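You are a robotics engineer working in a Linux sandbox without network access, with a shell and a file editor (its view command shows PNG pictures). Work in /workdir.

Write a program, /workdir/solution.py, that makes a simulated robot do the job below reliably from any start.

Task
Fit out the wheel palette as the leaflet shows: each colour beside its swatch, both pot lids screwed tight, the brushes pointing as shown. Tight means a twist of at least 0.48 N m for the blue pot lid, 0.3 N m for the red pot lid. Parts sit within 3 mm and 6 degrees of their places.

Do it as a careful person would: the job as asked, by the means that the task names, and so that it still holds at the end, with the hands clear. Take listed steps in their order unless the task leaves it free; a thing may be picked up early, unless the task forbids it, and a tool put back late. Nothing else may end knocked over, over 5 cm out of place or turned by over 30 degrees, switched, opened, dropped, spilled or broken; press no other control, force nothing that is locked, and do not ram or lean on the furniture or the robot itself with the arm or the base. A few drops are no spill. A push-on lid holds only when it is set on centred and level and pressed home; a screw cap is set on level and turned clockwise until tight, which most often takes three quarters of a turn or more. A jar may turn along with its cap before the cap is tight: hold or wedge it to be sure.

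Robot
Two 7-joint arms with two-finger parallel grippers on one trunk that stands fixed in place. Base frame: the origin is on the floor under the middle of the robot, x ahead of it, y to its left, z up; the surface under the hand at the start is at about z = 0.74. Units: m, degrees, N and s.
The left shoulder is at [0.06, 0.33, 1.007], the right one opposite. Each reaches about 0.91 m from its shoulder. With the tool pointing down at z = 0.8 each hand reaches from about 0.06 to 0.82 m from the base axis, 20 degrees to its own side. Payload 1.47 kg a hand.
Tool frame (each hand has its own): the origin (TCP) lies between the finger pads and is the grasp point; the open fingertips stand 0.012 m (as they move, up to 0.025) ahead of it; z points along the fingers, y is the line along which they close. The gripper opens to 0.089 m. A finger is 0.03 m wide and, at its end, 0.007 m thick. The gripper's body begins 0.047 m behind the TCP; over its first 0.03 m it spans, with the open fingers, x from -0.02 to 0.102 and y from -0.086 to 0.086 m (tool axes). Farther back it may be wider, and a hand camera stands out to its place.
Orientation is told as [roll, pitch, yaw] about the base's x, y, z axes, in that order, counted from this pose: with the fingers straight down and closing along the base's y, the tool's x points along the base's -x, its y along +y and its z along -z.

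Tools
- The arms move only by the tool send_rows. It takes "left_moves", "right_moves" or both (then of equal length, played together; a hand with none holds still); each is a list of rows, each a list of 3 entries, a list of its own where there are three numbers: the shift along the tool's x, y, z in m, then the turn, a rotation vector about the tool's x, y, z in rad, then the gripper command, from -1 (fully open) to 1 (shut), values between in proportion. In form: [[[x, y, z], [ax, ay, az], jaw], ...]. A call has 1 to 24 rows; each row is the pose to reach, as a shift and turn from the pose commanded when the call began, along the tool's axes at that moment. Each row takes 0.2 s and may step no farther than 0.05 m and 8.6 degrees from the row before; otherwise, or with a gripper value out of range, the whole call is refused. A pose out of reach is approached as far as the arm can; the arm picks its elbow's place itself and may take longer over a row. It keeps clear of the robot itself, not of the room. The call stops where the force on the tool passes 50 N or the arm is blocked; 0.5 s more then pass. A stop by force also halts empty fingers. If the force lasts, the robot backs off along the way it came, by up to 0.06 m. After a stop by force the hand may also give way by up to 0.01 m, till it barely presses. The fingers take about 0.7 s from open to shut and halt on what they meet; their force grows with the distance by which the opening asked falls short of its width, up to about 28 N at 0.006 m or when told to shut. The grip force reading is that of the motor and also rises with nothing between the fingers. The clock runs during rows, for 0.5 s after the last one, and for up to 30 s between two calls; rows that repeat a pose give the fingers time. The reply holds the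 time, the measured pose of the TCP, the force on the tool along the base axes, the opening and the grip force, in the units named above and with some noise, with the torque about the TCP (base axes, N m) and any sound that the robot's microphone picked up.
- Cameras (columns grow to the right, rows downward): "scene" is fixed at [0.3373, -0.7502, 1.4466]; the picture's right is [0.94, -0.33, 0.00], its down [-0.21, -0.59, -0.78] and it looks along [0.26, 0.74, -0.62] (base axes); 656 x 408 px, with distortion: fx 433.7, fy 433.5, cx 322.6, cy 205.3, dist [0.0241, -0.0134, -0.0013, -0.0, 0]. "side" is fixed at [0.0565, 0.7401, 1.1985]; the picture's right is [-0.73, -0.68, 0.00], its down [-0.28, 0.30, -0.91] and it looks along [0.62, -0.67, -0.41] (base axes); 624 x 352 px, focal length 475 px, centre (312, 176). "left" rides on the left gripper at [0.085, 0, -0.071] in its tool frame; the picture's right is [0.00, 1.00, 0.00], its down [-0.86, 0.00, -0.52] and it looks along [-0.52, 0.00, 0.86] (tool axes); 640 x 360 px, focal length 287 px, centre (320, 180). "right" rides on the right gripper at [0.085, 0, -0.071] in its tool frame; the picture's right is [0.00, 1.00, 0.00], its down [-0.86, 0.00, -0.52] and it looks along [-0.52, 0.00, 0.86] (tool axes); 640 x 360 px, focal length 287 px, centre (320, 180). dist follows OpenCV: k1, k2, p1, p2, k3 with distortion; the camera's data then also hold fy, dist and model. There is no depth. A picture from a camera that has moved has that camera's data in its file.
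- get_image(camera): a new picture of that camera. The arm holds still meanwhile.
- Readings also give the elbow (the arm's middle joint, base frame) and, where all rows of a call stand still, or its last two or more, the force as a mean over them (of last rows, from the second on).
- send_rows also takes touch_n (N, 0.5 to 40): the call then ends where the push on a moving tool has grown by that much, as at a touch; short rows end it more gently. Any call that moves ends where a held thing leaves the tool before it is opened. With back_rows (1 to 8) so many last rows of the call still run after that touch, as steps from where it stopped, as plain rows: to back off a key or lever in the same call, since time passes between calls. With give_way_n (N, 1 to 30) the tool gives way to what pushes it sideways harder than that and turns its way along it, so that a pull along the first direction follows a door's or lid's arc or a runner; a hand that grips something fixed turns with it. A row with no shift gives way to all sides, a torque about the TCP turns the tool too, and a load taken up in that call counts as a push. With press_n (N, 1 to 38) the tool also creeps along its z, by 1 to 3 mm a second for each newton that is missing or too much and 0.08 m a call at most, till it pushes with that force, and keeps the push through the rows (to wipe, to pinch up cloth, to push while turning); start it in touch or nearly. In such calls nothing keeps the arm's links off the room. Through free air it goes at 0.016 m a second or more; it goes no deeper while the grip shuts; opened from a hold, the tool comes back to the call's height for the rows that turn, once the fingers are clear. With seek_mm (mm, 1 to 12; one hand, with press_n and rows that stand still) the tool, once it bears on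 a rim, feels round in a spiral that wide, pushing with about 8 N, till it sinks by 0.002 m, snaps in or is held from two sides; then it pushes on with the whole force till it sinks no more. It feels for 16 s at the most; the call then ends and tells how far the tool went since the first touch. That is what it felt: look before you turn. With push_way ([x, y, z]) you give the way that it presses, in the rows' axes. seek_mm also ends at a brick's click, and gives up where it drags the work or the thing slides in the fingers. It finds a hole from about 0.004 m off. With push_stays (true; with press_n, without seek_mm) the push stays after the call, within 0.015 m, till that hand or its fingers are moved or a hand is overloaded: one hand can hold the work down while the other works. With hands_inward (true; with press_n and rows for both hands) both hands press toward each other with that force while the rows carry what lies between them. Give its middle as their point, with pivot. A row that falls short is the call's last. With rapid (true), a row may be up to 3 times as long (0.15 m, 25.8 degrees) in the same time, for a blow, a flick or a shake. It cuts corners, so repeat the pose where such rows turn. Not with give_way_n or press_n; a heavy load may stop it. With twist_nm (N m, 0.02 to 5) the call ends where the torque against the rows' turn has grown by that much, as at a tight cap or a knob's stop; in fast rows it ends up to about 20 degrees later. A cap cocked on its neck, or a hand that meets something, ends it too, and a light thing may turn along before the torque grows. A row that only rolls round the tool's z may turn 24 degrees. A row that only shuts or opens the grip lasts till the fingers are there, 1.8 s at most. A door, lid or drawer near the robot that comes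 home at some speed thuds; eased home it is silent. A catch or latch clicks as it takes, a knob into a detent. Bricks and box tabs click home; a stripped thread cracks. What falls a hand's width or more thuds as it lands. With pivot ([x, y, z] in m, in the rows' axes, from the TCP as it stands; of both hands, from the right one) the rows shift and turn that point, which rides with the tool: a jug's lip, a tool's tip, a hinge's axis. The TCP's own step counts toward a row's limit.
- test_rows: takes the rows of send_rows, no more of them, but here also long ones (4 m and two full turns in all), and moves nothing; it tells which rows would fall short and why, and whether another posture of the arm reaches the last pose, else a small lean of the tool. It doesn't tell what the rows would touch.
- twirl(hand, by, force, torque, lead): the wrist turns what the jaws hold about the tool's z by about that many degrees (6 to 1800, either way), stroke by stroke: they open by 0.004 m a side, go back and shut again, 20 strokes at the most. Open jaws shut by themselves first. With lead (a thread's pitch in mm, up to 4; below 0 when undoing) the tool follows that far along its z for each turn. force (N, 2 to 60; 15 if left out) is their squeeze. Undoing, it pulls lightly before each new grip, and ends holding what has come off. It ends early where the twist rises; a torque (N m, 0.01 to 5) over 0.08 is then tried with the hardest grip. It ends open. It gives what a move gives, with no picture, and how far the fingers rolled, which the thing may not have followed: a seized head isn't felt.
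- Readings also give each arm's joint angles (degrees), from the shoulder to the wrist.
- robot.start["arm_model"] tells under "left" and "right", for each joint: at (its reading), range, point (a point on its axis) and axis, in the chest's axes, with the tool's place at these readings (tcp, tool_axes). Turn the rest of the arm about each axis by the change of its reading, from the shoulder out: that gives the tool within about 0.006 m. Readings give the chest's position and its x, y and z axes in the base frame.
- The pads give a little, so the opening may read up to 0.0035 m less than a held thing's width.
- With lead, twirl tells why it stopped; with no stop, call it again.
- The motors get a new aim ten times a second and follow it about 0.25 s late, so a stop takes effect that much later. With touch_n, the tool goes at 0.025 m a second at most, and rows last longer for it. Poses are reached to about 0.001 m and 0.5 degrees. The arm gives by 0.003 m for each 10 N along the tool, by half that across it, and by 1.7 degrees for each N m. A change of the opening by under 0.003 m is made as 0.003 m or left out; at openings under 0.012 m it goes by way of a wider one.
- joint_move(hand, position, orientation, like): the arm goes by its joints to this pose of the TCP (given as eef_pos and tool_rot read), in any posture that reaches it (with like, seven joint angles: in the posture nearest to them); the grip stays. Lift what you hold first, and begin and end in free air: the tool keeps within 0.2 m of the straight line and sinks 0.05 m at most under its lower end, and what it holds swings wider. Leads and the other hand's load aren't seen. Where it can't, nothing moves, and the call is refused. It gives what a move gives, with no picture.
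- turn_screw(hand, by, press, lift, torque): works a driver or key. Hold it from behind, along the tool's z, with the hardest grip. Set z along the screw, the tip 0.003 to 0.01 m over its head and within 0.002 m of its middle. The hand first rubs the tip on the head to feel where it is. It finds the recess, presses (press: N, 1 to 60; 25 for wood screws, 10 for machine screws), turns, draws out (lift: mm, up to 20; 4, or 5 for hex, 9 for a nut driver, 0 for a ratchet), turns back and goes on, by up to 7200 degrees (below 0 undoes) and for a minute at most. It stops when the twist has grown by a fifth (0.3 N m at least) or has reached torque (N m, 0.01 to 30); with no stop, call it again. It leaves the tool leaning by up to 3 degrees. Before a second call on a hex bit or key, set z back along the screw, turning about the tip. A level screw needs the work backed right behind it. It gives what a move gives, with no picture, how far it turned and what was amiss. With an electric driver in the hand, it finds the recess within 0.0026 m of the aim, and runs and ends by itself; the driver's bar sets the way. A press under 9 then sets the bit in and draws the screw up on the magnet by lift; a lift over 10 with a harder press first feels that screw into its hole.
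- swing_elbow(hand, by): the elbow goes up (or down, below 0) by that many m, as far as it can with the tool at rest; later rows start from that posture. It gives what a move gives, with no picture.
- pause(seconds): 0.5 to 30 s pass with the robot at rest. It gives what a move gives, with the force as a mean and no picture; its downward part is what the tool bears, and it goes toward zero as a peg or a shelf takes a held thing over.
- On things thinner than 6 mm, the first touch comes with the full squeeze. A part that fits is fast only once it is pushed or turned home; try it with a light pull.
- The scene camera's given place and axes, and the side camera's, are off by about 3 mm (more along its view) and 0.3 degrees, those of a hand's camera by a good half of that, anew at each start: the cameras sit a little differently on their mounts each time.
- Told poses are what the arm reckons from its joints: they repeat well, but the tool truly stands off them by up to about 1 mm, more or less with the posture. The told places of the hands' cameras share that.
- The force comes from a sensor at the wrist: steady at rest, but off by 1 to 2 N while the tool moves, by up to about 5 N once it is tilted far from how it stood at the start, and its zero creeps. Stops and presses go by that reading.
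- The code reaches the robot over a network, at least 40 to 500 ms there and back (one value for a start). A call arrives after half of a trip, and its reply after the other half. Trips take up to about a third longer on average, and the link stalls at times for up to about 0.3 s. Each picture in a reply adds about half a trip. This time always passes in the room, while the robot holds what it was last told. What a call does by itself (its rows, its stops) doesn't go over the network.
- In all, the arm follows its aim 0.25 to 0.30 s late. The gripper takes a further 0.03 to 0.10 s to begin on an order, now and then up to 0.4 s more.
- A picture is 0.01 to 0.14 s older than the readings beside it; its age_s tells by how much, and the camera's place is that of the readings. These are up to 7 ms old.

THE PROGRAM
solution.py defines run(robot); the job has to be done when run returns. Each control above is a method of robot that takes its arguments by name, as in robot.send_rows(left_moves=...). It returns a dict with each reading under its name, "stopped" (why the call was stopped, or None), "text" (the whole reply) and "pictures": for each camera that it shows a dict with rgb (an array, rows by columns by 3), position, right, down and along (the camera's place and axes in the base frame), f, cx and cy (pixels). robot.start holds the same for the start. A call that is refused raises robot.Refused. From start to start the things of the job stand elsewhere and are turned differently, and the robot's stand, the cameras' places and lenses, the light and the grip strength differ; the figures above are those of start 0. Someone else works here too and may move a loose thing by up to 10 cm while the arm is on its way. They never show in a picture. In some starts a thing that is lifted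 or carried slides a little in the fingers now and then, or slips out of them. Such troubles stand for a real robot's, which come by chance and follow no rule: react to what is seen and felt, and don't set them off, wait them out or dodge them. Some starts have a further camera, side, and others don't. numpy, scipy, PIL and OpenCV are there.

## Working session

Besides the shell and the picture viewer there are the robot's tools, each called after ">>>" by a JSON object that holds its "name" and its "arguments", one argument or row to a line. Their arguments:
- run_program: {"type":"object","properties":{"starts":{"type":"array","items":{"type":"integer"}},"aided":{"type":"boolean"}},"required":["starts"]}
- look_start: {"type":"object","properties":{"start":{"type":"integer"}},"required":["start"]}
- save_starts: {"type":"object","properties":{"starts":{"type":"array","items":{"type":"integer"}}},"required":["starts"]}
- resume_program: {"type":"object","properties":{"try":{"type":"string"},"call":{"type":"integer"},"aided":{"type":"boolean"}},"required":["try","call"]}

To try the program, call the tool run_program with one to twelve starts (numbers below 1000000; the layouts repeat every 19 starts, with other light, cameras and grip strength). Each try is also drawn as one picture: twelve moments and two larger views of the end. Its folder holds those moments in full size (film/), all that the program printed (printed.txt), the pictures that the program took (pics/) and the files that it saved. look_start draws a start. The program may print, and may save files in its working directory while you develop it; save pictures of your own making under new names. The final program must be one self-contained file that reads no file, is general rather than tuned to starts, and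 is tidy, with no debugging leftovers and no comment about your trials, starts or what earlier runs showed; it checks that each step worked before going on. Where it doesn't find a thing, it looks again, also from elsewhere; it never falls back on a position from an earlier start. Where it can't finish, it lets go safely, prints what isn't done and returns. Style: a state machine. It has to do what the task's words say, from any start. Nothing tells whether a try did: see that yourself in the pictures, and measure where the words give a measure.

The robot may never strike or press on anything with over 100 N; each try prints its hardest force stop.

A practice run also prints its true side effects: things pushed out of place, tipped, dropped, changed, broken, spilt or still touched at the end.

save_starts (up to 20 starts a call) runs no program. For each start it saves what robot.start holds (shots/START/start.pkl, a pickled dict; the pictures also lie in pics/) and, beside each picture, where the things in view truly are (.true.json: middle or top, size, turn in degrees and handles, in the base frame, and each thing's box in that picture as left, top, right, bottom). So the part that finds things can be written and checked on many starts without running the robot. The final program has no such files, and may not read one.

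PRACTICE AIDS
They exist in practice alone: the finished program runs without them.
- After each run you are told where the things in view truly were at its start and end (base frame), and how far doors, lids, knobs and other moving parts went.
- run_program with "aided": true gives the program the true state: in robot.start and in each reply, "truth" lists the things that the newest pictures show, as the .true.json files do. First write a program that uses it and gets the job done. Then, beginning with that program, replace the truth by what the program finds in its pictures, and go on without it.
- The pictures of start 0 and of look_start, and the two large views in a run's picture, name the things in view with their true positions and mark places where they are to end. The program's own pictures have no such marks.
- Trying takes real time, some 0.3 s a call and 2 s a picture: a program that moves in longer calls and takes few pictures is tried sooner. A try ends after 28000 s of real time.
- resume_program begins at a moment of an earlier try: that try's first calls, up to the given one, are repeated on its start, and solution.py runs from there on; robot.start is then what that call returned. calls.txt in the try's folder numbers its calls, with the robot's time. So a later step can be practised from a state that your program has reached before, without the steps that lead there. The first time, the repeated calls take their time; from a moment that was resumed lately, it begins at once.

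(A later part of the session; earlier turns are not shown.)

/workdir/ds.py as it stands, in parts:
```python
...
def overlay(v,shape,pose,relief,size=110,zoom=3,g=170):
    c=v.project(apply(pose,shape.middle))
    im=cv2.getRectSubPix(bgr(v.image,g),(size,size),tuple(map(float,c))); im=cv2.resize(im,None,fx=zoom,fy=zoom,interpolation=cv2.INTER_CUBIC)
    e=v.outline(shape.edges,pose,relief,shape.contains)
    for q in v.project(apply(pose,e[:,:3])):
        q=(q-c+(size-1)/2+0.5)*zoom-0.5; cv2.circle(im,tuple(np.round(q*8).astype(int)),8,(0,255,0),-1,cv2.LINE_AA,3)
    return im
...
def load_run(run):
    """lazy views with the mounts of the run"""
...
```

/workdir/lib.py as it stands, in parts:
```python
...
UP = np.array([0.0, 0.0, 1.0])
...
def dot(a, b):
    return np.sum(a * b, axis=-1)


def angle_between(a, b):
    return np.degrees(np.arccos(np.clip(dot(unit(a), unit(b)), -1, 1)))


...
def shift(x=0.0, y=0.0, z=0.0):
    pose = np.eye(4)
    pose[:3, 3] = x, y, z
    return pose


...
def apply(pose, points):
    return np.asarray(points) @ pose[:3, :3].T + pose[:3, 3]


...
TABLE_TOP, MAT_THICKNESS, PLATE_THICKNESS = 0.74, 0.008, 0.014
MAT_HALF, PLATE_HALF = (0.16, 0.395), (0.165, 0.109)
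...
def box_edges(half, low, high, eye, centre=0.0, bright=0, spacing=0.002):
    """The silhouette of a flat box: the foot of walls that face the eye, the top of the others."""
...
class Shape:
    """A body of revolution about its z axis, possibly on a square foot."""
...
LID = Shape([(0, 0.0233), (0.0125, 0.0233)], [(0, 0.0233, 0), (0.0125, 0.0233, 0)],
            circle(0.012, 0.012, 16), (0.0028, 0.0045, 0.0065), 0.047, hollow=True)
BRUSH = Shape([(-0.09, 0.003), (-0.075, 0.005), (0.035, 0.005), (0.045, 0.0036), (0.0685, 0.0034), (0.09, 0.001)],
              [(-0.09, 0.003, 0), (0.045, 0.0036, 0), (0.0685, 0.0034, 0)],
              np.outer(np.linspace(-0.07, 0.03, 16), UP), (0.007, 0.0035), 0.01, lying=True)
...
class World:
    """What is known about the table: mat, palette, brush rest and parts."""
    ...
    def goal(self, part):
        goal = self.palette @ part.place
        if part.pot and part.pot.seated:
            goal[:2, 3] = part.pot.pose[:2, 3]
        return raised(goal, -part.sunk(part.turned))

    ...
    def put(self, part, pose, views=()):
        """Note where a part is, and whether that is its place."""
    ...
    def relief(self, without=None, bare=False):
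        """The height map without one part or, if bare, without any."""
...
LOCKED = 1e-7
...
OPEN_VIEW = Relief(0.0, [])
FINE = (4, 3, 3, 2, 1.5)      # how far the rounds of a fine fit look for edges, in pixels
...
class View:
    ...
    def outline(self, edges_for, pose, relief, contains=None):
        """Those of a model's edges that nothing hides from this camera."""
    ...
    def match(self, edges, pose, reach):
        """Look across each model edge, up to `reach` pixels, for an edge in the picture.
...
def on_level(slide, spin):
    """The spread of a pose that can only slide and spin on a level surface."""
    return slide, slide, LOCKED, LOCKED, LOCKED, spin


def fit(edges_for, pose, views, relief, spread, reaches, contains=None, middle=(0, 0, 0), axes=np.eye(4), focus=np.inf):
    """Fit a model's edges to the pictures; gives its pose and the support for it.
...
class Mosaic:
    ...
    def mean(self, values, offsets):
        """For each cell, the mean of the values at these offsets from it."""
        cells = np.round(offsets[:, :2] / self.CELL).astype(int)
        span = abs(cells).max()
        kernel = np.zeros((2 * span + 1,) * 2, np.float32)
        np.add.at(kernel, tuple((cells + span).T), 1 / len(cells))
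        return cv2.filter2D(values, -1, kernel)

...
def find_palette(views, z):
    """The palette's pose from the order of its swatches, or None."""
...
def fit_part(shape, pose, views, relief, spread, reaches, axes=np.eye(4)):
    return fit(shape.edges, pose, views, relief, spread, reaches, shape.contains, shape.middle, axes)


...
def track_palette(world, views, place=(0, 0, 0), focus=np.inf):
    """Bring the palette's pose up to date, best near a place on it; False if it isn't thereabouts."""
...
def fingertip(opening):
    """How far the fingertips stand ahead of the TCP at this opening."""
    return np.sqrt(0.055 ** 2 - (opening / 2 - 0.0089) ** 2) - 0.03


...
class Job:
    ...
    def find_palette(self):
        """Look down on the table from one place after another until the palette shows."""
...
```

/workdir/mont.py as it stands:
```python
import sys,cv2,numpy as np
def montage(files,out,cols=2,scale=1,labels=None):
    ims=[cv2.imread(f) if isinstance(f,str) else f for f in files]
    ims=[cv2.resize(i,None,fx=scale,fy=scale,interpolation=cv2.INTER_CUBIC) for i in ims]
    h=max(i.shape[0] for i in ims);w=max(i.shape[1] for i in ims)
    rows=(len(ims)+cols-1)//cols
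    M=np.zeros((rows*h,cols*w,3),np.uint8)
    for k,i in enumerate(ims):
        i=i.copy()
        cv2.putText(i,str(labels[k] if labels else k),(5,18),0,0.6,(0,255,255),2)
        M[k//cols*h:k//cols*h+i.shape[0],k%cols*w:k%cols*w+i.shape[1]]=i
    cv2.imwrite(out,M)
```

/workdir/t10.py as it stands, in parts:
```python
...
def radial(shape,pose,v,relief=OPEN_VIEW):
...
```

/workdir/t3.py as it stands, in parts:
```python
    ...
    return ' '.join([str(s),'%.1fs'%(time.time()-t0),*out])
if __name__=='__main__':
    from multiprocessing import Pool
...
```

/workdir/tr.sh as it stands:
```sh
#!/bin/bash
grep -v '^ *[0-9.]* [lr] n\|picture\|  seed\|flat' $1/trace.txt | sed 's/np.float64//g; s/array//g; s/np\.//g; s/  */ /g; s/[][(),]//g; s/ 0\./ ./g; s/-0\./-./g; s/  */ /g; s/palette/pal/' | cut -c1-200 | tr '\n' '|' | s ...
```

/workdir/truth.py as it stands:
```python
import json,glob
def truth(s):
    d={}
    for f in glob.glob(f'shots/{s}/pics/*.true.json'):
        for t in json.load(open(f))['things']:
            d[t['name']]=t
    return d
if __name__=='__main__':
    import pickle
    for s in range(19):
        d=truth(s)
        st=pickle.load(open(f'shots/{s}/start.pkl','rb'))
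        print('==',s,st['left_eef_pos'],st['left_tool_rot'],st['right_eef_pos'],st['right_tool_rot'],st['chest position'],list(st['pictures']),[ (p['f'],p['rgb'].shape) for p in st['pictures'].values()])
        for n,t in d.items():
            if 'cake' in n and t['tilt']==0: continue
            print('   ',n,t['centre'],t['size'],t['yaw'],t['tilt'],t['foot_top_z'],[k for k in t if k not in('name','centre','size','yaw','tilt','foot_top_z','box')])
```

```bash
cd /workdir && for s in 3 11 16; do ./tr.sh runs/013_start$s 420 | grep "^SEAT.*cake.*rim"; done; for s in 3 8; do awk '/^SEAT blue pot/{f=1; printf "\n"; next} /^[A-Z]/{f=0} f&&/miss/{match($0,/miss \[[^]]*\]/); printf "%s%s ", $3, substr($0,RSTART+5,RLENGTH-5)} f&&/gap/{printf "<%s>\n", $2}' runs/013_start$s/trace.txt | tr -s ' '; done
export OMP_NUM_THREADS=1 OPENBLAS_NUM_THREADS=1; cat > t12.py <<'E'
from ds import *
from t10 import radial
import lib
R={}
for run in sorted(glob.glob('runs/013_start*')):
    get,ctx,L=load_run(run); parts={p.name:p for p in World().parts}
    ks=sorted(ctx)
    for k in ks:
        c=ctx[k]
        if c.startswith('ALIGN') and ('lid' in c or 'tape' in c or 'cup' in c or 'pot' in c) and ctx[k-1].startswith('APPROACH'):
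            p=parts[c[6:]]; v=get(k); sh=p.shape
            if angle_between(v.tool[:3,2],-UP)>2: continue
            best=None
            for g in sh.grips:
                pose=shift(*v.tool[:3,3])@shift(z=-fingertip(sh.grip_width)-g)
                if sh.foot: continue
                f,q=fit_part(sh,pose,[v],OPEN_VIEW,on_level(0.003,LOCKED),FINE)
                if g==sh.grips[0]: best=f,q
            if best is None: continue
            f,q=best
            r={(str(a),str(b)):round(float(np.median(x)),2) for (a,b),x in radial(sh,f,v).items()}
            print(run[-7:],k,c,round(q,2),v.width,r)
E
python t12.py
```

```text
SEAT brown cake| gap 4.5 . .| rim -.1 . -.1 189. 100. -189.| gap 4.7 .6 -.5| rim -.6 .1 2.5 20. 6. 5.| gap .7 -.2 -.8
SEAT beige cake| gap 5.1 . .| rim -.9 -.1 1.8 8. 9. 5.| gap 2.1 -.5 -.6
SEAT teal cake| gap 3.9 . .| rim .5 -.1 -.7 69. 1. 49.| gap -.3 -.8 -. 
SEAT grey cake| gap 3.5 . .| rim .3 . .2 1. -24. -2.| gap 4.3 .6 -.5| rim -.7 . 2.5 9. 7. 3.| gap 3.7 -. -1.| rim -.4 -.6 .1 31. -25. -26.| gap 4.6 -.5 -1.7| rim -1.1 2.4 1.5 -1. -11. 17.| gap -.0 -.4 -.9
SEAT yellow cake| gap 4.1 . .| rim .5 -.2 -.1 15. -19. 113.| gap 4.0 -.1 .8| rim .4 .1 .9 -3. 4. 1.| gap .4 -.6 .2
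SEAT red cake| gap 4.0 . .| rim -.6 .6 2.1 13. -12. 7.| gap .3 -.6 .6
SEAT purple cake| gap 3.9 . .| rim .2 -.1 . 20. 40. 251.| gap 4.4 .6 -.5| rim -.7 .5 2.3 12. -16. 7.| gap -.1 .1 .1

n3[-0. 0.1 0. ] n3[ 0.3 0.2 -0.3] n20[ 0.7 0.1 14.2] <8.2>
n3[ 0.6 0. -0. ] n4[0.8 0. 1.2] n1[ 0.5 0.2 -0.3] n3[ 0.3 -0. 0.1] n20[ 0.4 0.1 13.5] <8.2>
n3[ 0.4 0.3 -0. ] n4[0.4 0.3 1.2] n1[-0.1 0.3 -0. ] n3[-0.3 -0.3 0.1] n20[ 0.3 -0.2 13.4] <8.1>
n3[0.4 0.1 0. ] n4[0.5 0.1 1.2] n1[-0.1 0.4 -0.2] n3[-0.1 -0.1 -0.2] n20[ 0.3 -0.2 14. ] <8.0>
n3[ 0.3 -0.2 0.1] n4[ 0.4 -0.1 1.3] n1[-0.1 -0.1 0. ] n3[ 0.2 -0.4 0.3] n20[ 0.3 -0. 13.6] <8.3>
n3[0.2 0.1 0. ] n4[0.2 0.1 1.3] n1[-0.1 0.1 -0.3] 
n3[-0.1 -0.1 0.1] n3[-0.1 0.4 -0.5] n20[0.4 0.4 6.4] <0.4>

n3[-0.7 0.3 -0.5] n3[-0.4 -0.5 -0.1] n20[-0.3 -0.2 13.9] <7.9>
n3[-0.1 -0. 0.1] n4[-0.1 -0. 1.3] n1[-0.4 -0.2 -0.1] n3[0.3 0.1 0.1] n20[ 0.4 -0. 13. ] <7.8>
n3[ 0.3 -0. -0. ] n4[0.5 0.1 1.3] n1[-0.1 0.2 0.3] n3[-0.5 0.7 -0.1] n20[ 0.2 -0.6 13.8] <7.8>
n3[ 0.5 -0.7 0.1] n4[ 0.2 -0.3 1.3] n1[-0. -0.7 -0.1] n3[ 0.2 -0.7 -0.1] n20[ 0.6 -0.6 13.9] <7.9>
n3[ 0.5 -0.2 -0. ] n4[ 0.2 -0. 1.2] n1[-0.2 -0. -0.3] n3[ 0.1 -0.6 -0.3] n20[-0.3 -0. 14. ] <8.0>
n3[-0.4 0.2 0. ] n4[-0.3 0.2 1.3] n1[-0.4 -0. -0.2] 
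n3[ 0.1 0.4 -0.3] n3[0.5 0.3 0.3] n20[-0.2 0.1 5.3] <0.1>
start11 74 ALIGN tape roll 0.68 0.0409 {('0.0', '0.0206'): 0.26, ('0.018', '0.0209'): 0.12, ('0.018', '0.0122'): 0.16}
start16 60 ALIGN mixing cup 0.64 0.0528 {('0.0', '0.027'): -0.24, ('0.0217', '0.0271'): 0.07, ('0.0217', '0.0242'): -0.14, ('side', '0.027'): 0.05}
_start3 55 ALIGN mixing cup 0.6 0.0532 {('0.0', '0.027'): -0.28, ('0.0217', '0.0271'): 0.02, ('0.0217', '0.0242'): -0.03, ('side', '0.027'): 0.09}
_start3 65 ALIGN blue lid 0.46 0.0468 {('0.0', '0.0233'): 0.1, ('0.0125', '0.0233'): -0.42}
_start3 69 ALIGN red lid 0.47 0.0468 {('0.0', '0.0233'): 0.07, ('0.0125', '0.0233'): -0.91}
_start8 58 ALIGN mixing cup 0.63 0.0536 {('0.0', '0.027'): -0.19, ('0.0217', '0.0271'): 0.01, ('0.0217', '0.0242'): -0.06, ('side', '0.027'): 0.03}
_start8 76 ALIGN tape roll 0.7 0.042 {('0.0', '0.0206'): 0.27, ('0.018', '0.0209'): -0.03, ('0.018', '0.0122'): 0.27, ('side', '0.0207'): 0.23}
```

```bash
cd /workdir && export OMP_NUM_THREADS=1 OPENBLAS_NUM_THREADS=1; cat > t13.py <<'E'
from ds import *
import mont
ims=[]
for run,ks in (('runs/013_start3',(64,65,69)),('runs/013_start11',None)):
    get,ctx,L=load_run(run)
    ks=ks or [k for k,c in ctx.items() if c in('ALIGN blue lid','APPROACH red lid','ALIGN red lid')]
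    for k in ks:
        v=get(k); print(ctx[k],v.width,angle_between(v.tool[:3,2],-UP).round())
        pose=shift(*v.tool[:3,3])@shift(z=-fingertip(LID.grip_width)-LID.grips[0])
        if ctx[k].startswith('APP'): pose[2,3]=0.748
        f,q=fit_part(LID,pose,[v],OPEN_VIEW,on_level(0.005,LOCKED),(8,6)+FINE)
        ims.append(overlay(v,LID,f,OPEN_VIEW,size=140,zoom=4,g=260))
mont.montage(ims,'v/a.png',cols=3)
E
python t13.py
```

```text
APPROACH blue lid 0.0569 0.0
ALIGN blue lid 0.0468 0.0
ALIGN red lid 0.0468 0.0
ALIGN blue lid 0.0468 10.0
APPROACH red lid 0.0567 5.0
ALIGN red lid 0.0465 5.0
```

View /workdir/v/a.png

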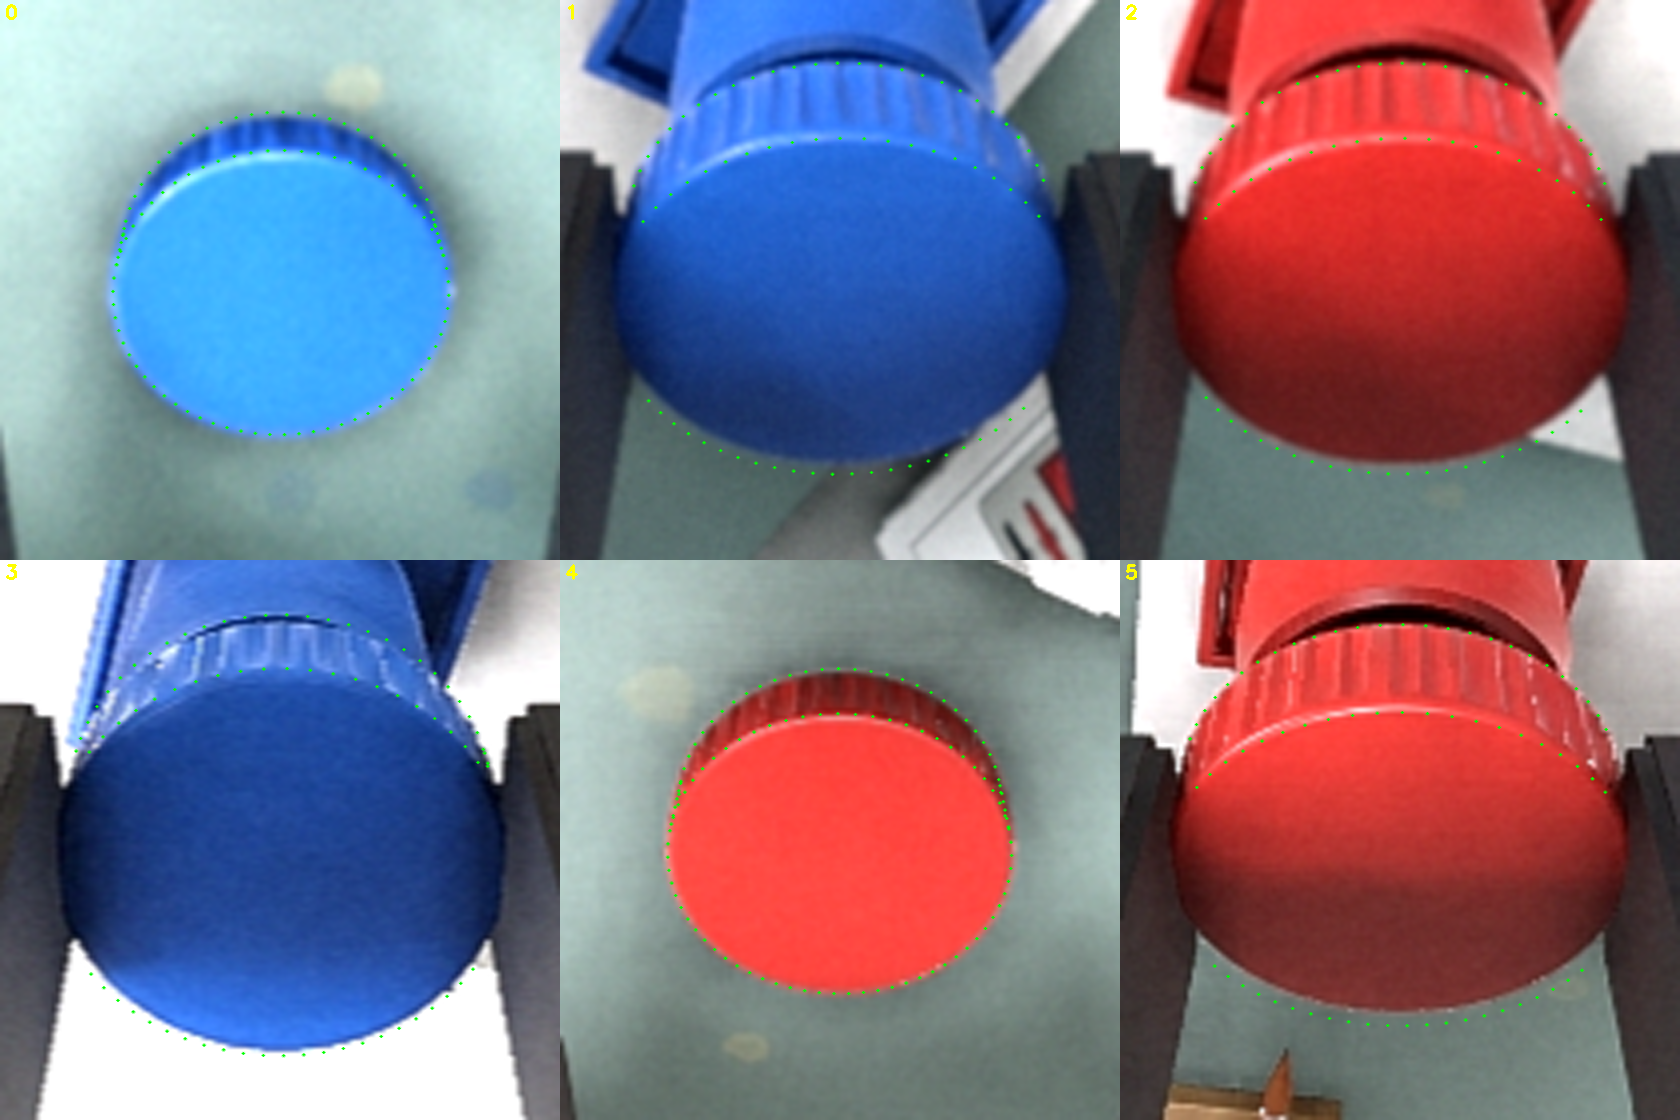

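```bash
cd /workdir && export OMP_NUM_THREADS=1 OPENBLAS_NUM_THREADS=1; cat > t13.py <<'E'
from ds import *
import lib
H=[];Ap=[]
for run in sorted(glob.glob('runs/013_start*'))+['runs/012_start0']:
    get,ctx,L=load_run(run)
    for k,c in ctx.items():
        if 'lid' in c and c.startswith('ALIGN') and ctx[k-1].startswith('APP') and '013' in run:
            v=get(k)
            H.append(v)
def score(sh):
    out=[]
    for v in H:
        lean=angle_between(v.tool[:3,2],-UP); best=0
        for g in sh.grips[:2]:
            tip=apply(v.tool,(0,0,fingertip(0.047)))
            pose=shift(*tip)@shift(z=-g)
            f,q=fit_part(sh,pose,[v],OPEN_VIEW,(0.006,0.006,0.0002+0.0001*lean,LOCKED,LOCKED,LOCKED),(10,8,6)+FINE)
            best=max(best,q)
        out.append(best)
    return np.round(out,2),round(np.mean(out),3)
for r0,h,r in [(0.0233,0.0125,0.0233),(0.0233,0.012,0.023),(0.0233,0.0115,0.023),(0.0233,0.012,0.0227),(0.0233,0.0115,0.0227),(0.0233,0.011,0.023),(0.0235,0.0115,0.023),(0.023,0.0115,0.023),(0.023,0.012,0.0227),(0.023,0.012,0.023)]:
    print(r0,h,r,score(Shape([(0,0.0233),(h,0.0233)] if r>=0.0233 else [(0,r),(h,r)],[(0,r0,0),(h,r,0)],LID.skin,LID.grips,0.047)))
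E
python t13.py; cat > t14.py <<'E'
from ds import *
import lib,sys
from functools import partial
def plate(eye): return box_edges(PLATE_HALF,-PLATE_THICKNESS,0.0,eye,spacing=0.004)
def final_state(run):
    get,ctx,L=load_run(run)
    S=[get(k) for k,c in ctx.items() if c.startswith('INSPECT')][-3:]
    W=World(); W.palette=find_palette(S,0.762)
    for _ in range(2):
        for p in W.parts: p.turned=540*bool(p.torque); W.put(p,W.goal(p))
        track_palette(W,S)
    return get,ctx,W,S
if __name__=='__main__':
  for run in sorted(glob.glob(f'runs/{sys.argv[1]}*')):
    get,ctx,W,S=final_state(run); out=[]
    for p in W.parts:
        if p.shape.lying:
            f,q=fit_part(BRUSH,p.pose,S,W.relief(without=p),(0.01,0.01,0.005,3,3,3),(6,5)+FINE)
            d=np.linalg.inv(W.palette)@f
            out.append(f"{p.name} q{q:.2f} uvz {np.round((d[:3,3]-p.place[:3,3])*1e3,1)} ang {angle_between(d[:3,2],p.place[:3,2]):.1f}")
    G={}
    for v in S:
        pose,_=fit(palette_edges,W.palette,[v],W.relief(),on_level(0.001,0.1),(3,2,1.5))
        e=v.outline(plate,pose,W.relief()); P,g,o,d=v.match(e,pose,3); gl=-dot(g,np.cross(UP,e[:,3:6])@pose[:3,:3].T)
        for key,m,dd in zip(zip(np.round(e[:,2],3),np.round(abs(e[:,3]))),o/gl*1e3,d):
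            if dd>0.6: G.setdefault(str([float(x) for x in key]),[]).append(m)
    print(run,*out,{k:(len(x),round(float(np.median(x)),2)) for k,x in G.items()},sep='\n   ')
E
python t14.py 013
```

```text
0.0233 0.0125 0.0233 (array([0.72, 0.64, 0.65, 0.68, 0.6 , 0.69, 0.48, 0.63]), np.float64(0.634))
0.0233 0.012 0.023 (array([0.72, 0.75, 0.72, 0.74, 0.64, 0.67, 0.67, 0.65]), np.float64(0.695))
0.0233 0.0115 0.023 (array([0.73, 0.79, 0.68, 0.75, 0.66, 0.72, 0.69, 0.68]), np.float64(0.711))
0.0233 0.012 0.0227 (array([0.65, 0.8 , 0.74, 0.79, 0.68, 0.75, 0.6 , 0.67]), np.float64(0.707))
0.0233 0.0115 0.0227 (array([0.66, 0.76, 0.74, 0.77, 0.69, 0.71, 0.62, 0.67]), np.float64(0.703))
0.0233 0.011 0.023 (array([0.71, 0.81, 0.69, 0.75, 0.63, 0.68, 0.73, 0.69]), np.float64(0.713))
0.0235 0.0115 0.023 (array([0.7 , 0.76, 0.71, 0.74, 0.65, 0.71, 0.65, 0.67]), np.float64(0.7))
0.023 0.0115 0.023 (array([0.72, 0.8 , 0.71, 0.75, 0.66, 0.73, 0.72, 0.7 ]), np.float64(0.725))
0.023 0.012 0.0227 (array([0.72, 0.74, 0.71, 0.75, 0.68, 0.7 , 0.67, 0.66]), np.float64(0.703))
0.023 0.012 0.023 (array([0.74, 0.75, 0.67, 0.74, 0.62, 0.73, 0.71, 0.71]), np.float64(0.708))
runs/013_start11
   red brush q0.69 uvz [0.5 3.  0.9] ang 0.2
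   black brush q0.71 uvz [ 1.9  3.2 -0.3] ang 1.8
   {'[0.0, 1.0]': (270, 0.62), '[0.0, 0.0]': (105, 0.38)}
runs/013_start16
   red brush q0.75 uvz [-1.2 -0.7  2.6] ang 0.4
   black brush q0.75 uvz [ 1.8  0.8 -0.8] ang 1.9
   {'[0.0, 1.0]': (324, 0.74), '[0.0, 0.0]': (89, 0.34)}
runs/013_start3
   red brush q0.62 uvz [-0.7 -1.6  1.6] ang 1.1
   black brush q0.63 uvz [-0.7 -0.   2. ] ang 1.1
   {'[0.0, 1.0]': (261, 0.92), '[0.0, 0.0]': (93, 0.69)}
runs/013_start8
   red brush q0.77 uvz [ 1.1  1.9 -0.9] ang 0.5
   black brush q0.75 uvz [ 1.   0.7 -0.8] ang 1.3
   {'[0.0, 1.0]': (240, 0.64), '[0.0, 0.0]': (140, 0.38)}
```

```bash
cd /workdir && ls && wc -l src/* && cat src/a_base.py src/b_kit.py
```

```text
an.py
build.py
col.py
ds.py
ed.py
f2.py
fitpal.py
geo.py
kin.py
lib.py
lib0.py
mont.py
old
ov.py
pics
q0.json
q1.json
runs
shots
solution.py
src
start0
t1.py
t10.py
t11.py
t12.py
t13.py
t14.py
t2.py
t3.py
t4.py
t5.py
t6.py
t7.py
t8.py
t9.py
tr.sh
truth.py
v
   87 src/a_base.py
  292 src/b_kit.py
  503 src/c_vision.py
  154 src/d_arm.py
  174 src/e_plan.py
  402 src/f_job.py
   44 src/z_dbg.py
 1656 total
"""Fit out the wheel palette: colour cakes, mixing cup, pots, lids, tape roll and brushes.

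The hand cameras find the palette and the parts by fitting their outlines. One part after
the other is then grasped, carried, seated by touch and checked in a picture.
Lengths are in metres and angles in degrees; a pose is a 4 x 4 matrix in the base frame.
"""
import enum
from dataclasses import dataclass, field
from functools import partial

import cv2
import numpy as np
from scipy.spatial.transform import Rotation

# ---------------------------------------------------------------------------- geometry

UP = np.array([0.0, 0.0, 1.0])
TOOL_DOWN = np.diag([-1.0, 1.0, -1.0, 1.0])


def unit(vectors):
    return vectors / (np.linalg.norm(vectors, axis=-1, keepdims=True) + 1e-12)


def dot(a, b):
    return np.sum(a * b, axis=-1)


def angle_between(a, b):
    return np.degrees(np.arccos(np.clip(dot(unit(a), unit(b)), -1, 1)))


def heading(angle):
    """Level unit vectors at these angles from the x axis."""
    angle = np.radians(angle)
    return np.stack([np.cos(angle), np.sin(angle), np.zeros_like(angle)], axis=-1)


def bearing(vector):
    return np.degrees(np.arctan2(vector[1], vector[0]))


def shift(x=0.0, y=0.0, z=0.0):
    pose = np.eye(4)
    pose[:3, 3] = x, y, z
    return pose


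def turn(vector):
    """The pose that is turned by this rotation vector."""
    pose = np.eye(4)
    pose[:3, :3] = Rotation.from_rotvec(np.radians(vector)).as_matrix()
    return pose


def rotation_of(pose):
    """The rotation vector of a pose."""
    return np.degrees(Rotation.from_matrix(pose[:3, :3]).as_rotvec())


def difference(start, end):
    """Shift and rotation vector from one pose to another, along the axes of the first."""
    step = np.linalg.inv(start) @ end
    return step[:3, 3], rotation_of(step)


def apply(pose, points):
    return np.asarray(points) @ pose[:3, :3].T + pose[:3, 3]


def about(point, motion):
    """A motion that is made about this point instead of the origin."""
    return shift(*point) @ motion @ shift(*-np.asarray(point))


def swing(start, end):
    """The shortest turn that takes one direction into another."""
    return turn(unit(np.cross(start, end)) * angle_between(start, end))


def raised(pose, height):
    return shift(z=height) @ pose


def grid(*axes):
    return np.stack(np.meshgrid(*axes, indexing="ij"), axis=-1).reshape(-1, len(axes))

# ---------------------------------------------------------------------------- the kit

TABLE_TOP, MAT_THICKNESS, PLATE_THICKNESS = 0.74, 0.008, 0.014
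MAT_HALF, PLATE_HALF = (0.16, 0.395), (0.165, 0.109)

# Colours as a camera sees them, with the table as white.
COLOURS = {
    "pink": (1.22, 0.67, 0.95), "red": (1.06, 0.27, 0.265), "orange": (1.22, 0.64, 0.22),
    "yellow": (1.32, 1.13, 0.19), "black": (0.23, 0.22, 0.24), "grey": (0.82, 0.84, 0.89),
    "brown": (0.535, 0.315, 0.24), "beige": (1.075, 0.905, 0.6), "green": (0.28, 0.77, 0.3),
    "teal": (0.21, 0.95, 1.0), "blue": (0.245, 0.39, 1.04), "purple": (0.63, 0.33, 0.86),
}
POT_COLOURS = {"red": (0.95, 0.23, 0.23), "blue": (0.22, 0.42, 0.95)}

# The palette's frame lies on its plate: x runs toward the clips, y toward the blue socket.
HUB = np.array([-0.058, 0.0, 0.0])
WHEEL = {name: 30.0 * k for k, name in enumerate(COLOURS)}
WELLS = {name: HUB + 0.083 * heading(angle) for name, angle in WHEEL.items()}
SOCKETS = {"red": (0.078, -0.072, 0.0), "blue": (0.078, 0.072, 0.0)}
SOCKET_INNER, SOCKET_OUTER, SOCKET_HEIGHT = 0.02475, 0.02725, 0.008
PEG = (0.078, 0.0, 0.0)
CLIP_ROWS, CLIP_PLACES = {"red": 0.126, "black": 0.152}, (0.02, -0.06)

TIGHT = {"red": 0.3, "blue": 0.48}
THREAD_PITCH, LID_LOOSE = 0.003, 0.041


def circle(radius, z=0.0, count=36):
    return radius * heading(np.arange(count) * 360 / count) + z * UP


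def rectangle(half_x, half_y, z=0.0):
    return np.array([(half_x, half_y, z), (-half_x, half_y, z), (-half_x, -half_y, z), (half_x, -half_y, z)])


def line_edge(start, end, bright=0, spacing=0.002):
    """An edge: rows of point, tangent and its brighter side (1 left, -1 right, 0 unknown)."""
    start, end = np.asarray(start, float), np.asarray(end, float)
    count = max(2, round(np.linalg.norm(end - start) / spacing))
    points = start + np.outer((np.arange(count) + 0.5) / count, end - start)
    return np.column_stack([points, np.tile(unit(end - start), (count, 1)), np.full(count, bright)])


def arc_edge(radius, z, bright=0, first=0.0, last=360.0, centre=0.0):
    count = max(3, round(np.radians(last - first) * radius / 0.0022))
    angles = first + (last - first) * (np.arange(count) + 0.5) / count
    points = centre + radius * heading(angles) + z * UP
    return np.column_stack([points, heading(angles + 90), np.full(count, bright)])


def box_edges(half, low, high, eye, centre=0.0, bright=0, spacing=0.002):
    """The silhouette of a flat box: the foot of walls that face the eye, the top of the others."""
    corners = rectangle(*half) + centre
    edges = []
    for start, end in zip(corners, np.roll(corners, -1, axis=0)):
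        z = low if dot(np.cross(end - start, UP), eye - start) > 0 else high
        edges.append(line_edge(start + z * UP, end + z * UP, bright, spacing))
    return np.vstack(edges)


def mat_edges(eye):
    return box_edges(MAT_HALF, -MAT_THICKNESS, 0.0, eye, spacing=0.008)


def palette_edges(eye, empty_sockets=()):
    edges = [box_edges((SOCKET_OUTER,) * 2, 0.0, SOCKET_HEIGHT, eye, centre, -1) for centre in SOCKETS.values()]
    edges += [box_edges((SOCKET_INNER,) * 2, SOCKET_HEIGHT, 0.0, eye, centre, 1) for centre in empty_sockets]
    for angle in WHEEL.values():
        for side, radius in ((1, 0.038), (-1, 0.0625)):
            border = heading(angle + 12.9 * side)
            edges.append(arc_edge(radius, 0.0, side, angle - 11, angle + 11, HUB))
            edges.append(line_edge(HUB + 0.04 * border, HUB + 0.061 * border, side, 0.003))
    return np.vstack(edges)


def wall(inner, outer):
    """The convex pieces of a wall between two closed outlines."""
    return list(np.stack([inner, outer, np.roll(inner, 1, axis=0), np.roll(outer, 1, axis=0)], axis=1))


def palette_tops():
    """The top faces of the plate, the peg, the clips and the walls of all seats."""
    tops = [rectangle(*PLATE_HALF), PEG + circle(0.0112, 0.02)]
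    tops += [centre + rectangle(0.0086, 0.004, 0.02) for centre in grid(list(CLIP_ROWS.values()), CLIP_PLACES, [0.0])]
    tops += wall(HUB + circle(0.0285, 0.005, 20), HUB + circle(0.0305, 0.005, 20))
    for centre in WELLS.values():
        tops += wall(centre + circle(0.0165, 0.006, 12), centre + circle(0.0187, 0.006, 12))
    for centre in SOCKETS.values():
        tops += wall(*(centre + rectangle(half, half, SOCKET_HEIGHT) for half in (SOCKET_INNER, SOCKET_OUTER)))
    return tops


@dataclass(eq=False)
class Shape:
    """A body of revolution about its z axis, possibly on a square foot."""
    profile: list             # (z, radius) from bottom to top
    rims: list                # (z, radius, bright) circles that show as edges
    skin: np.ndarray          # points at which its colour shows
    grips: tuple              # where the fingertips may reach: heights, or depths past a lying axis
    grip_width: float
    foot: tuple = None        # half width and height of the square foot
    lying: bool = False       # it rests and is fitted with its axis level
    hollow: bool = False      # it goes over its seat, not into it

    def __post_init__(self):
        self.z, self.r = np.transpose(self.profile)
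        self.radius = self.r.max()
        self.middle = UP * (self.z[0] + self.z[-1]) / 2
        self.solids = [np.vstack([circle(r, z, 20) for z, r in np.linspace(low, high, 2 + 8 * self.lying)])
                       for low, high in zip(self.profile, self.profile[1:])]
        if self.foot:
            half, height = self.foot
            self.solids.append(np.vstack([rectangle(half, half), rectangle(half, half, height)]))
        self.hull = np.vstack(self.solids)

    def edges(self, eye):
        """The edges that an eye at this place may see."""
        edges = [arc_edge(r, z, bright) for z, r, bright in self.rims]
        distance = np.hypot(*eye[:2])
        for (z0, r0), (z1, r1) in zip(self.profile, self.profile[1:]):
            if z1 - z0 > 0.004 and distance > r0:
                spread = np.degrees(np.arccos(r0 / distance))
                for side in heading(bearing(eye) + np.array([spread, -spread])):
                    edges.append(line_edge(r0 * side + z0 * UP, r1 * side + z1 * UP))
        if self.foot:
            edges.append(box_edges((self.foot[0],) * 2, 0.0, self.foot[1], eye))
        return np.vstack(edges)

    def contains(self, points):
        x, y, z = np.moveaxis(points, -1, 0)
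        inside = np.hypot(x, y) < np.interp(z, self.z, self.r, 0, 0) - 0.0002
        if self.foot:
            inside |= (np.maximum(abs(x), abs(y)) < self.foot[0] - 0.0002) & (z < self.foot[1])
        return inside & (z < self.z[-1] - 0.0002)


CAKE = Shape([(0, 0.015), (0.016, 0.015)], [(0, 0.0147, 0), (0.016, 0.015, 0)],
             circle(0.008, 0.014, 16), (0.008, 0.0095, 0.011), 0.03)
CUP = Shape([(0, 0.027), (0.022, 0.027)], [(0, 0.027, 0), (0.0217, 0.0271, 1), (0.0217, 0.0242, -1)],
            circle(0.014, 0.003, 16), (0.009, 0.012, 0.015), 0.054)
TAPE = Shape([(0, 0.0207), (0.018, 0.0207)], [(0, 0.0206, 0), (0.018, 0.0209, 0), (0.018, 0.0122, 0)],
             circle(0.0162, 0.018, 16), (0.007, 0.0095, 0.012), 0.041, hollow=True)
POT = Shape([(0, 0.021), (0.034, 0.021), (0.0341, 0.0195), (0.045, 0.0195)],
            [(0.045, 0.0195, 0), (0.045, 0.0165, 0)],
            circle(0.014, 0.02, 16), (0.018, 0.023), 0.042, foot=(0.0238, 0.004))
LID = Shape([(0, 0.0233), (0.0125, 0.0233)], [(0, 0.0233, 0), (0.0125, 0.0233, 0)],
            circle(0.012, 0.012, 16), (0.0028, 0.0045, 0.0065), 0.047, hollow=True)
BRUSH = Shape([(-0.09, 0.003), (-0.075, 0.005), (0.035, 0.005), (0.045, 0.0036), (0.0685, 0.0034), (0.09, 0.001)],
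              [(-0.09, 0.003, 0), (0.045, 0.0036, 0), (0.0685, 0.0034, 0)],
              np.outer(np.linspace(-0.07, 0.03, 16), UP), (0.007, 0.0035), 0.01, lying=True)
BRUSH_GRIP = -0.012


@dataclass(eq=False)
class Part:
    name: str
    step: int                 # its step on the leaflet
    shape: Shape
    colour: tuple
    place: np.ndarray         # its pose on the palette
    depth: float              # how far it sinks from the rim of its seat to that pose
    torque: float = 0.0       # the twist that makes a lid tight
    pot: "Part" = None        # and the pot that it closes
    pose: np.ndarray = None   # where it was last seen, or None
    views: list = field(default_factory=list)   # pictures since it last moved
    seated: bool = False
    turned: float = 0.0       # how far a lid has been screwed on
    twist: float = 0.0        # and the twist that it has taken
    attempts: int = 0

    @property
    def middle(self):
        return apply(self.pose, self.shape.middle)

    @property
    def done(self):
        return self.seated and self.twist >= self.torque

    def sunk(self, turned):
        """How far a lid has run down its thread after this turn."""
        return min(self.depth, THREAD_PITCH * turned / 360)


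def kit():
    """All parts with their steps, as the leaflet shows them."""
    steps = {2: "pink red orange yellow", 3: "green teal blue purple", 4: "black grey brown beige"}
    parts = [Part(f"{name} cake", step, CAKE, COLOURS[name], shift(*WELLS[name]), 0.0055)
             for step, names in steps.items() for name in names.split()]
    parts.append(Part("mixing cup", 5, CUP, (0.85, 0.89, 0.93), shift(*HUB), 0.0045))
    for name, colour in POT_COLOURS.items():
        socket = shift(*SOCKETS[name])
        pot = Part(f"{name} pot", 6, POT, colour, socket, SOCKET_HEIGHT)
        parts += [pot, Part(f"{name} lid", 7, LID, colour, raised(socket, LID_LOOSE), 0.004, TIGHT[name], pot)]
    parts.append(Part("tape roll", 8, TAPE, (1.135, 1.03, 0.74), shift(*PEG), 0.02))
    for name, row in CLIP_ROWS.items():
        place = shift(row, 0.0, 0.016) @ turn((-90, 0, 0))
        parts.append(Part(f"{name} brush", 9, BRUSH, COLOURS[name], place, 0.008))
    return parts


class Relief:
    """A height map, drawn from (height, outline) prisms."""
    ORIGIN, SIZE, CELL = np.array([0.1, -0.9]), (1000, 1700), 0.001

    def __init__(self, floor, prisms):
        self.cells = np.full(self.SIZE, floor, np.float32)
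        for height, outline in sorted(prisms, key=lambda prism: prism[0]):
            corners = np.round((outline[:, :2] - self.ORIGIN)[:, ::-1] / self.CELL * 16).astype(np.int32)
            cv2.fillConvexPoly(self.cells, cv2.convexHull(corners), float(height), shift=4)

    def height(self, points, margin=0.0):
        """The greatest height within the margin of each point."""
        index = np.round((points[..., :2] - self.ORIGIN) / self.CELL).astype(int)
        index = np.clip(index, 0, np.subtract(self.SIZE, 1))
        cells, span = self.cells, round(margin / self.CELL)
        if span and index.size:
            flat = index.reshape(-1, 2)
            low, high = np.maximum(flat.min(axis=0) - span, 0), flat.max(axis=0) + span + 1
            kernel = cv2.getStructuringElement(cv2.MORPH_ELLIPSE, (2 * span + 1,) * 2)
            cells, index = cv2.dilate(cells[low[0]:high[0], low[1]:high[1]], kernel), index - low
        return cells[index[..., 0], index[..., 1]]


class World:
    """What is known about the table: mat, palette, brush rest and parts."""

    def __init__(self):
        self.palette = self.mat = None
        self.rests = {}           # for each brush, its pose on the rest
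        self.parts = kit()
        self.palette_tops = palette_tops()

    @property
    def table(self):
        if self.palette is None:
            return TABLE_TOP
        return self.palette[2, 3] - PLATE_THICKNESS - MAT_THICKNESS

    def goal(self, part):
        goal = self.palette @ part.place
        if part.pot and part.pot.seated:
            goal[:2, 3] = part.pot.pose[:2, 3]
        return raised(goal, -part.sunk(part.turned))

    def move_palette(self, palette):
        for part in self.parts:
            if part.seated:
                part.pose, part.views = palette @ np.linalg.inv(self.palette) @ part.pose, []
        self.palette = palette

    def covered(self, part):
        return any(other.pot is part and other.seated for other in self.parts)

    def put(self, part, pose, views=()):
        """Note where a part is, and whether that is its place."""
        part.pose, part.views, part.seated = pose, list(views), False
        if pose is None:
            return
        goal = self.goal(part)
        offset = part.middle - apply(goal, part.shape.middle)
        part.seated = max(np.hypot(*offset[:2]), abs(offset[2])) < 0.0025 and angle_between(pose[:3, 2], goal[:3, 2]) < 6
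        if not part.seated:
            part.turned = part.twist = 0.0
        off_plate = np.any(abs(apply(np.linalg.inv(self.palette), part.middle)[:2]) > PLATE_HALF)
        if part.shape.lying and off_plate and part.middle[2] > self.table + 0.025:
            self.rests[part] = shift(*pose[:3, 3]) @ turn(UP * (bearing(pose[:3, 2]) - 90))

    def relief(self, without=None, bare=False):
        """The height map without one part or, if bare, without any."""
        prisms = []

        def add(pose, outline):
            points = apply(pose, outline)
            prisms.append((points[:, 2].max(), points))

        if self.mat is not None:
            add(self.mat, rectangle(*MAT_HALF))
            for back in np.arange(0.0, 0.16, 0.01):     # the leaflet leans back behind the mat
                add(self.mat @ shift(MAT_HALF[0] + 0.028 + back), rectangle(0.01, 0.22, 0.02 + 1.9 * back))
        if self.palette is not None:
            for top in self.palette_tops:
                add(self.palette, top)
        for rest in self.rests.values():
            add(rest, rectangle(0.024, 0.06, -0.018) + (0, -0.02, 0))
            for along in CLIP_PLACES:
                add(rest, rectangle(0.012, 0.005, 0.004) + (0, along, 0))
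        for part in [] if bare else self.parts:
            if part is not without and part.pose is not None:
                for solid in part.shape.solids:
                    add(part.pose, solid)
        return Relief(self.table, prisms)
```

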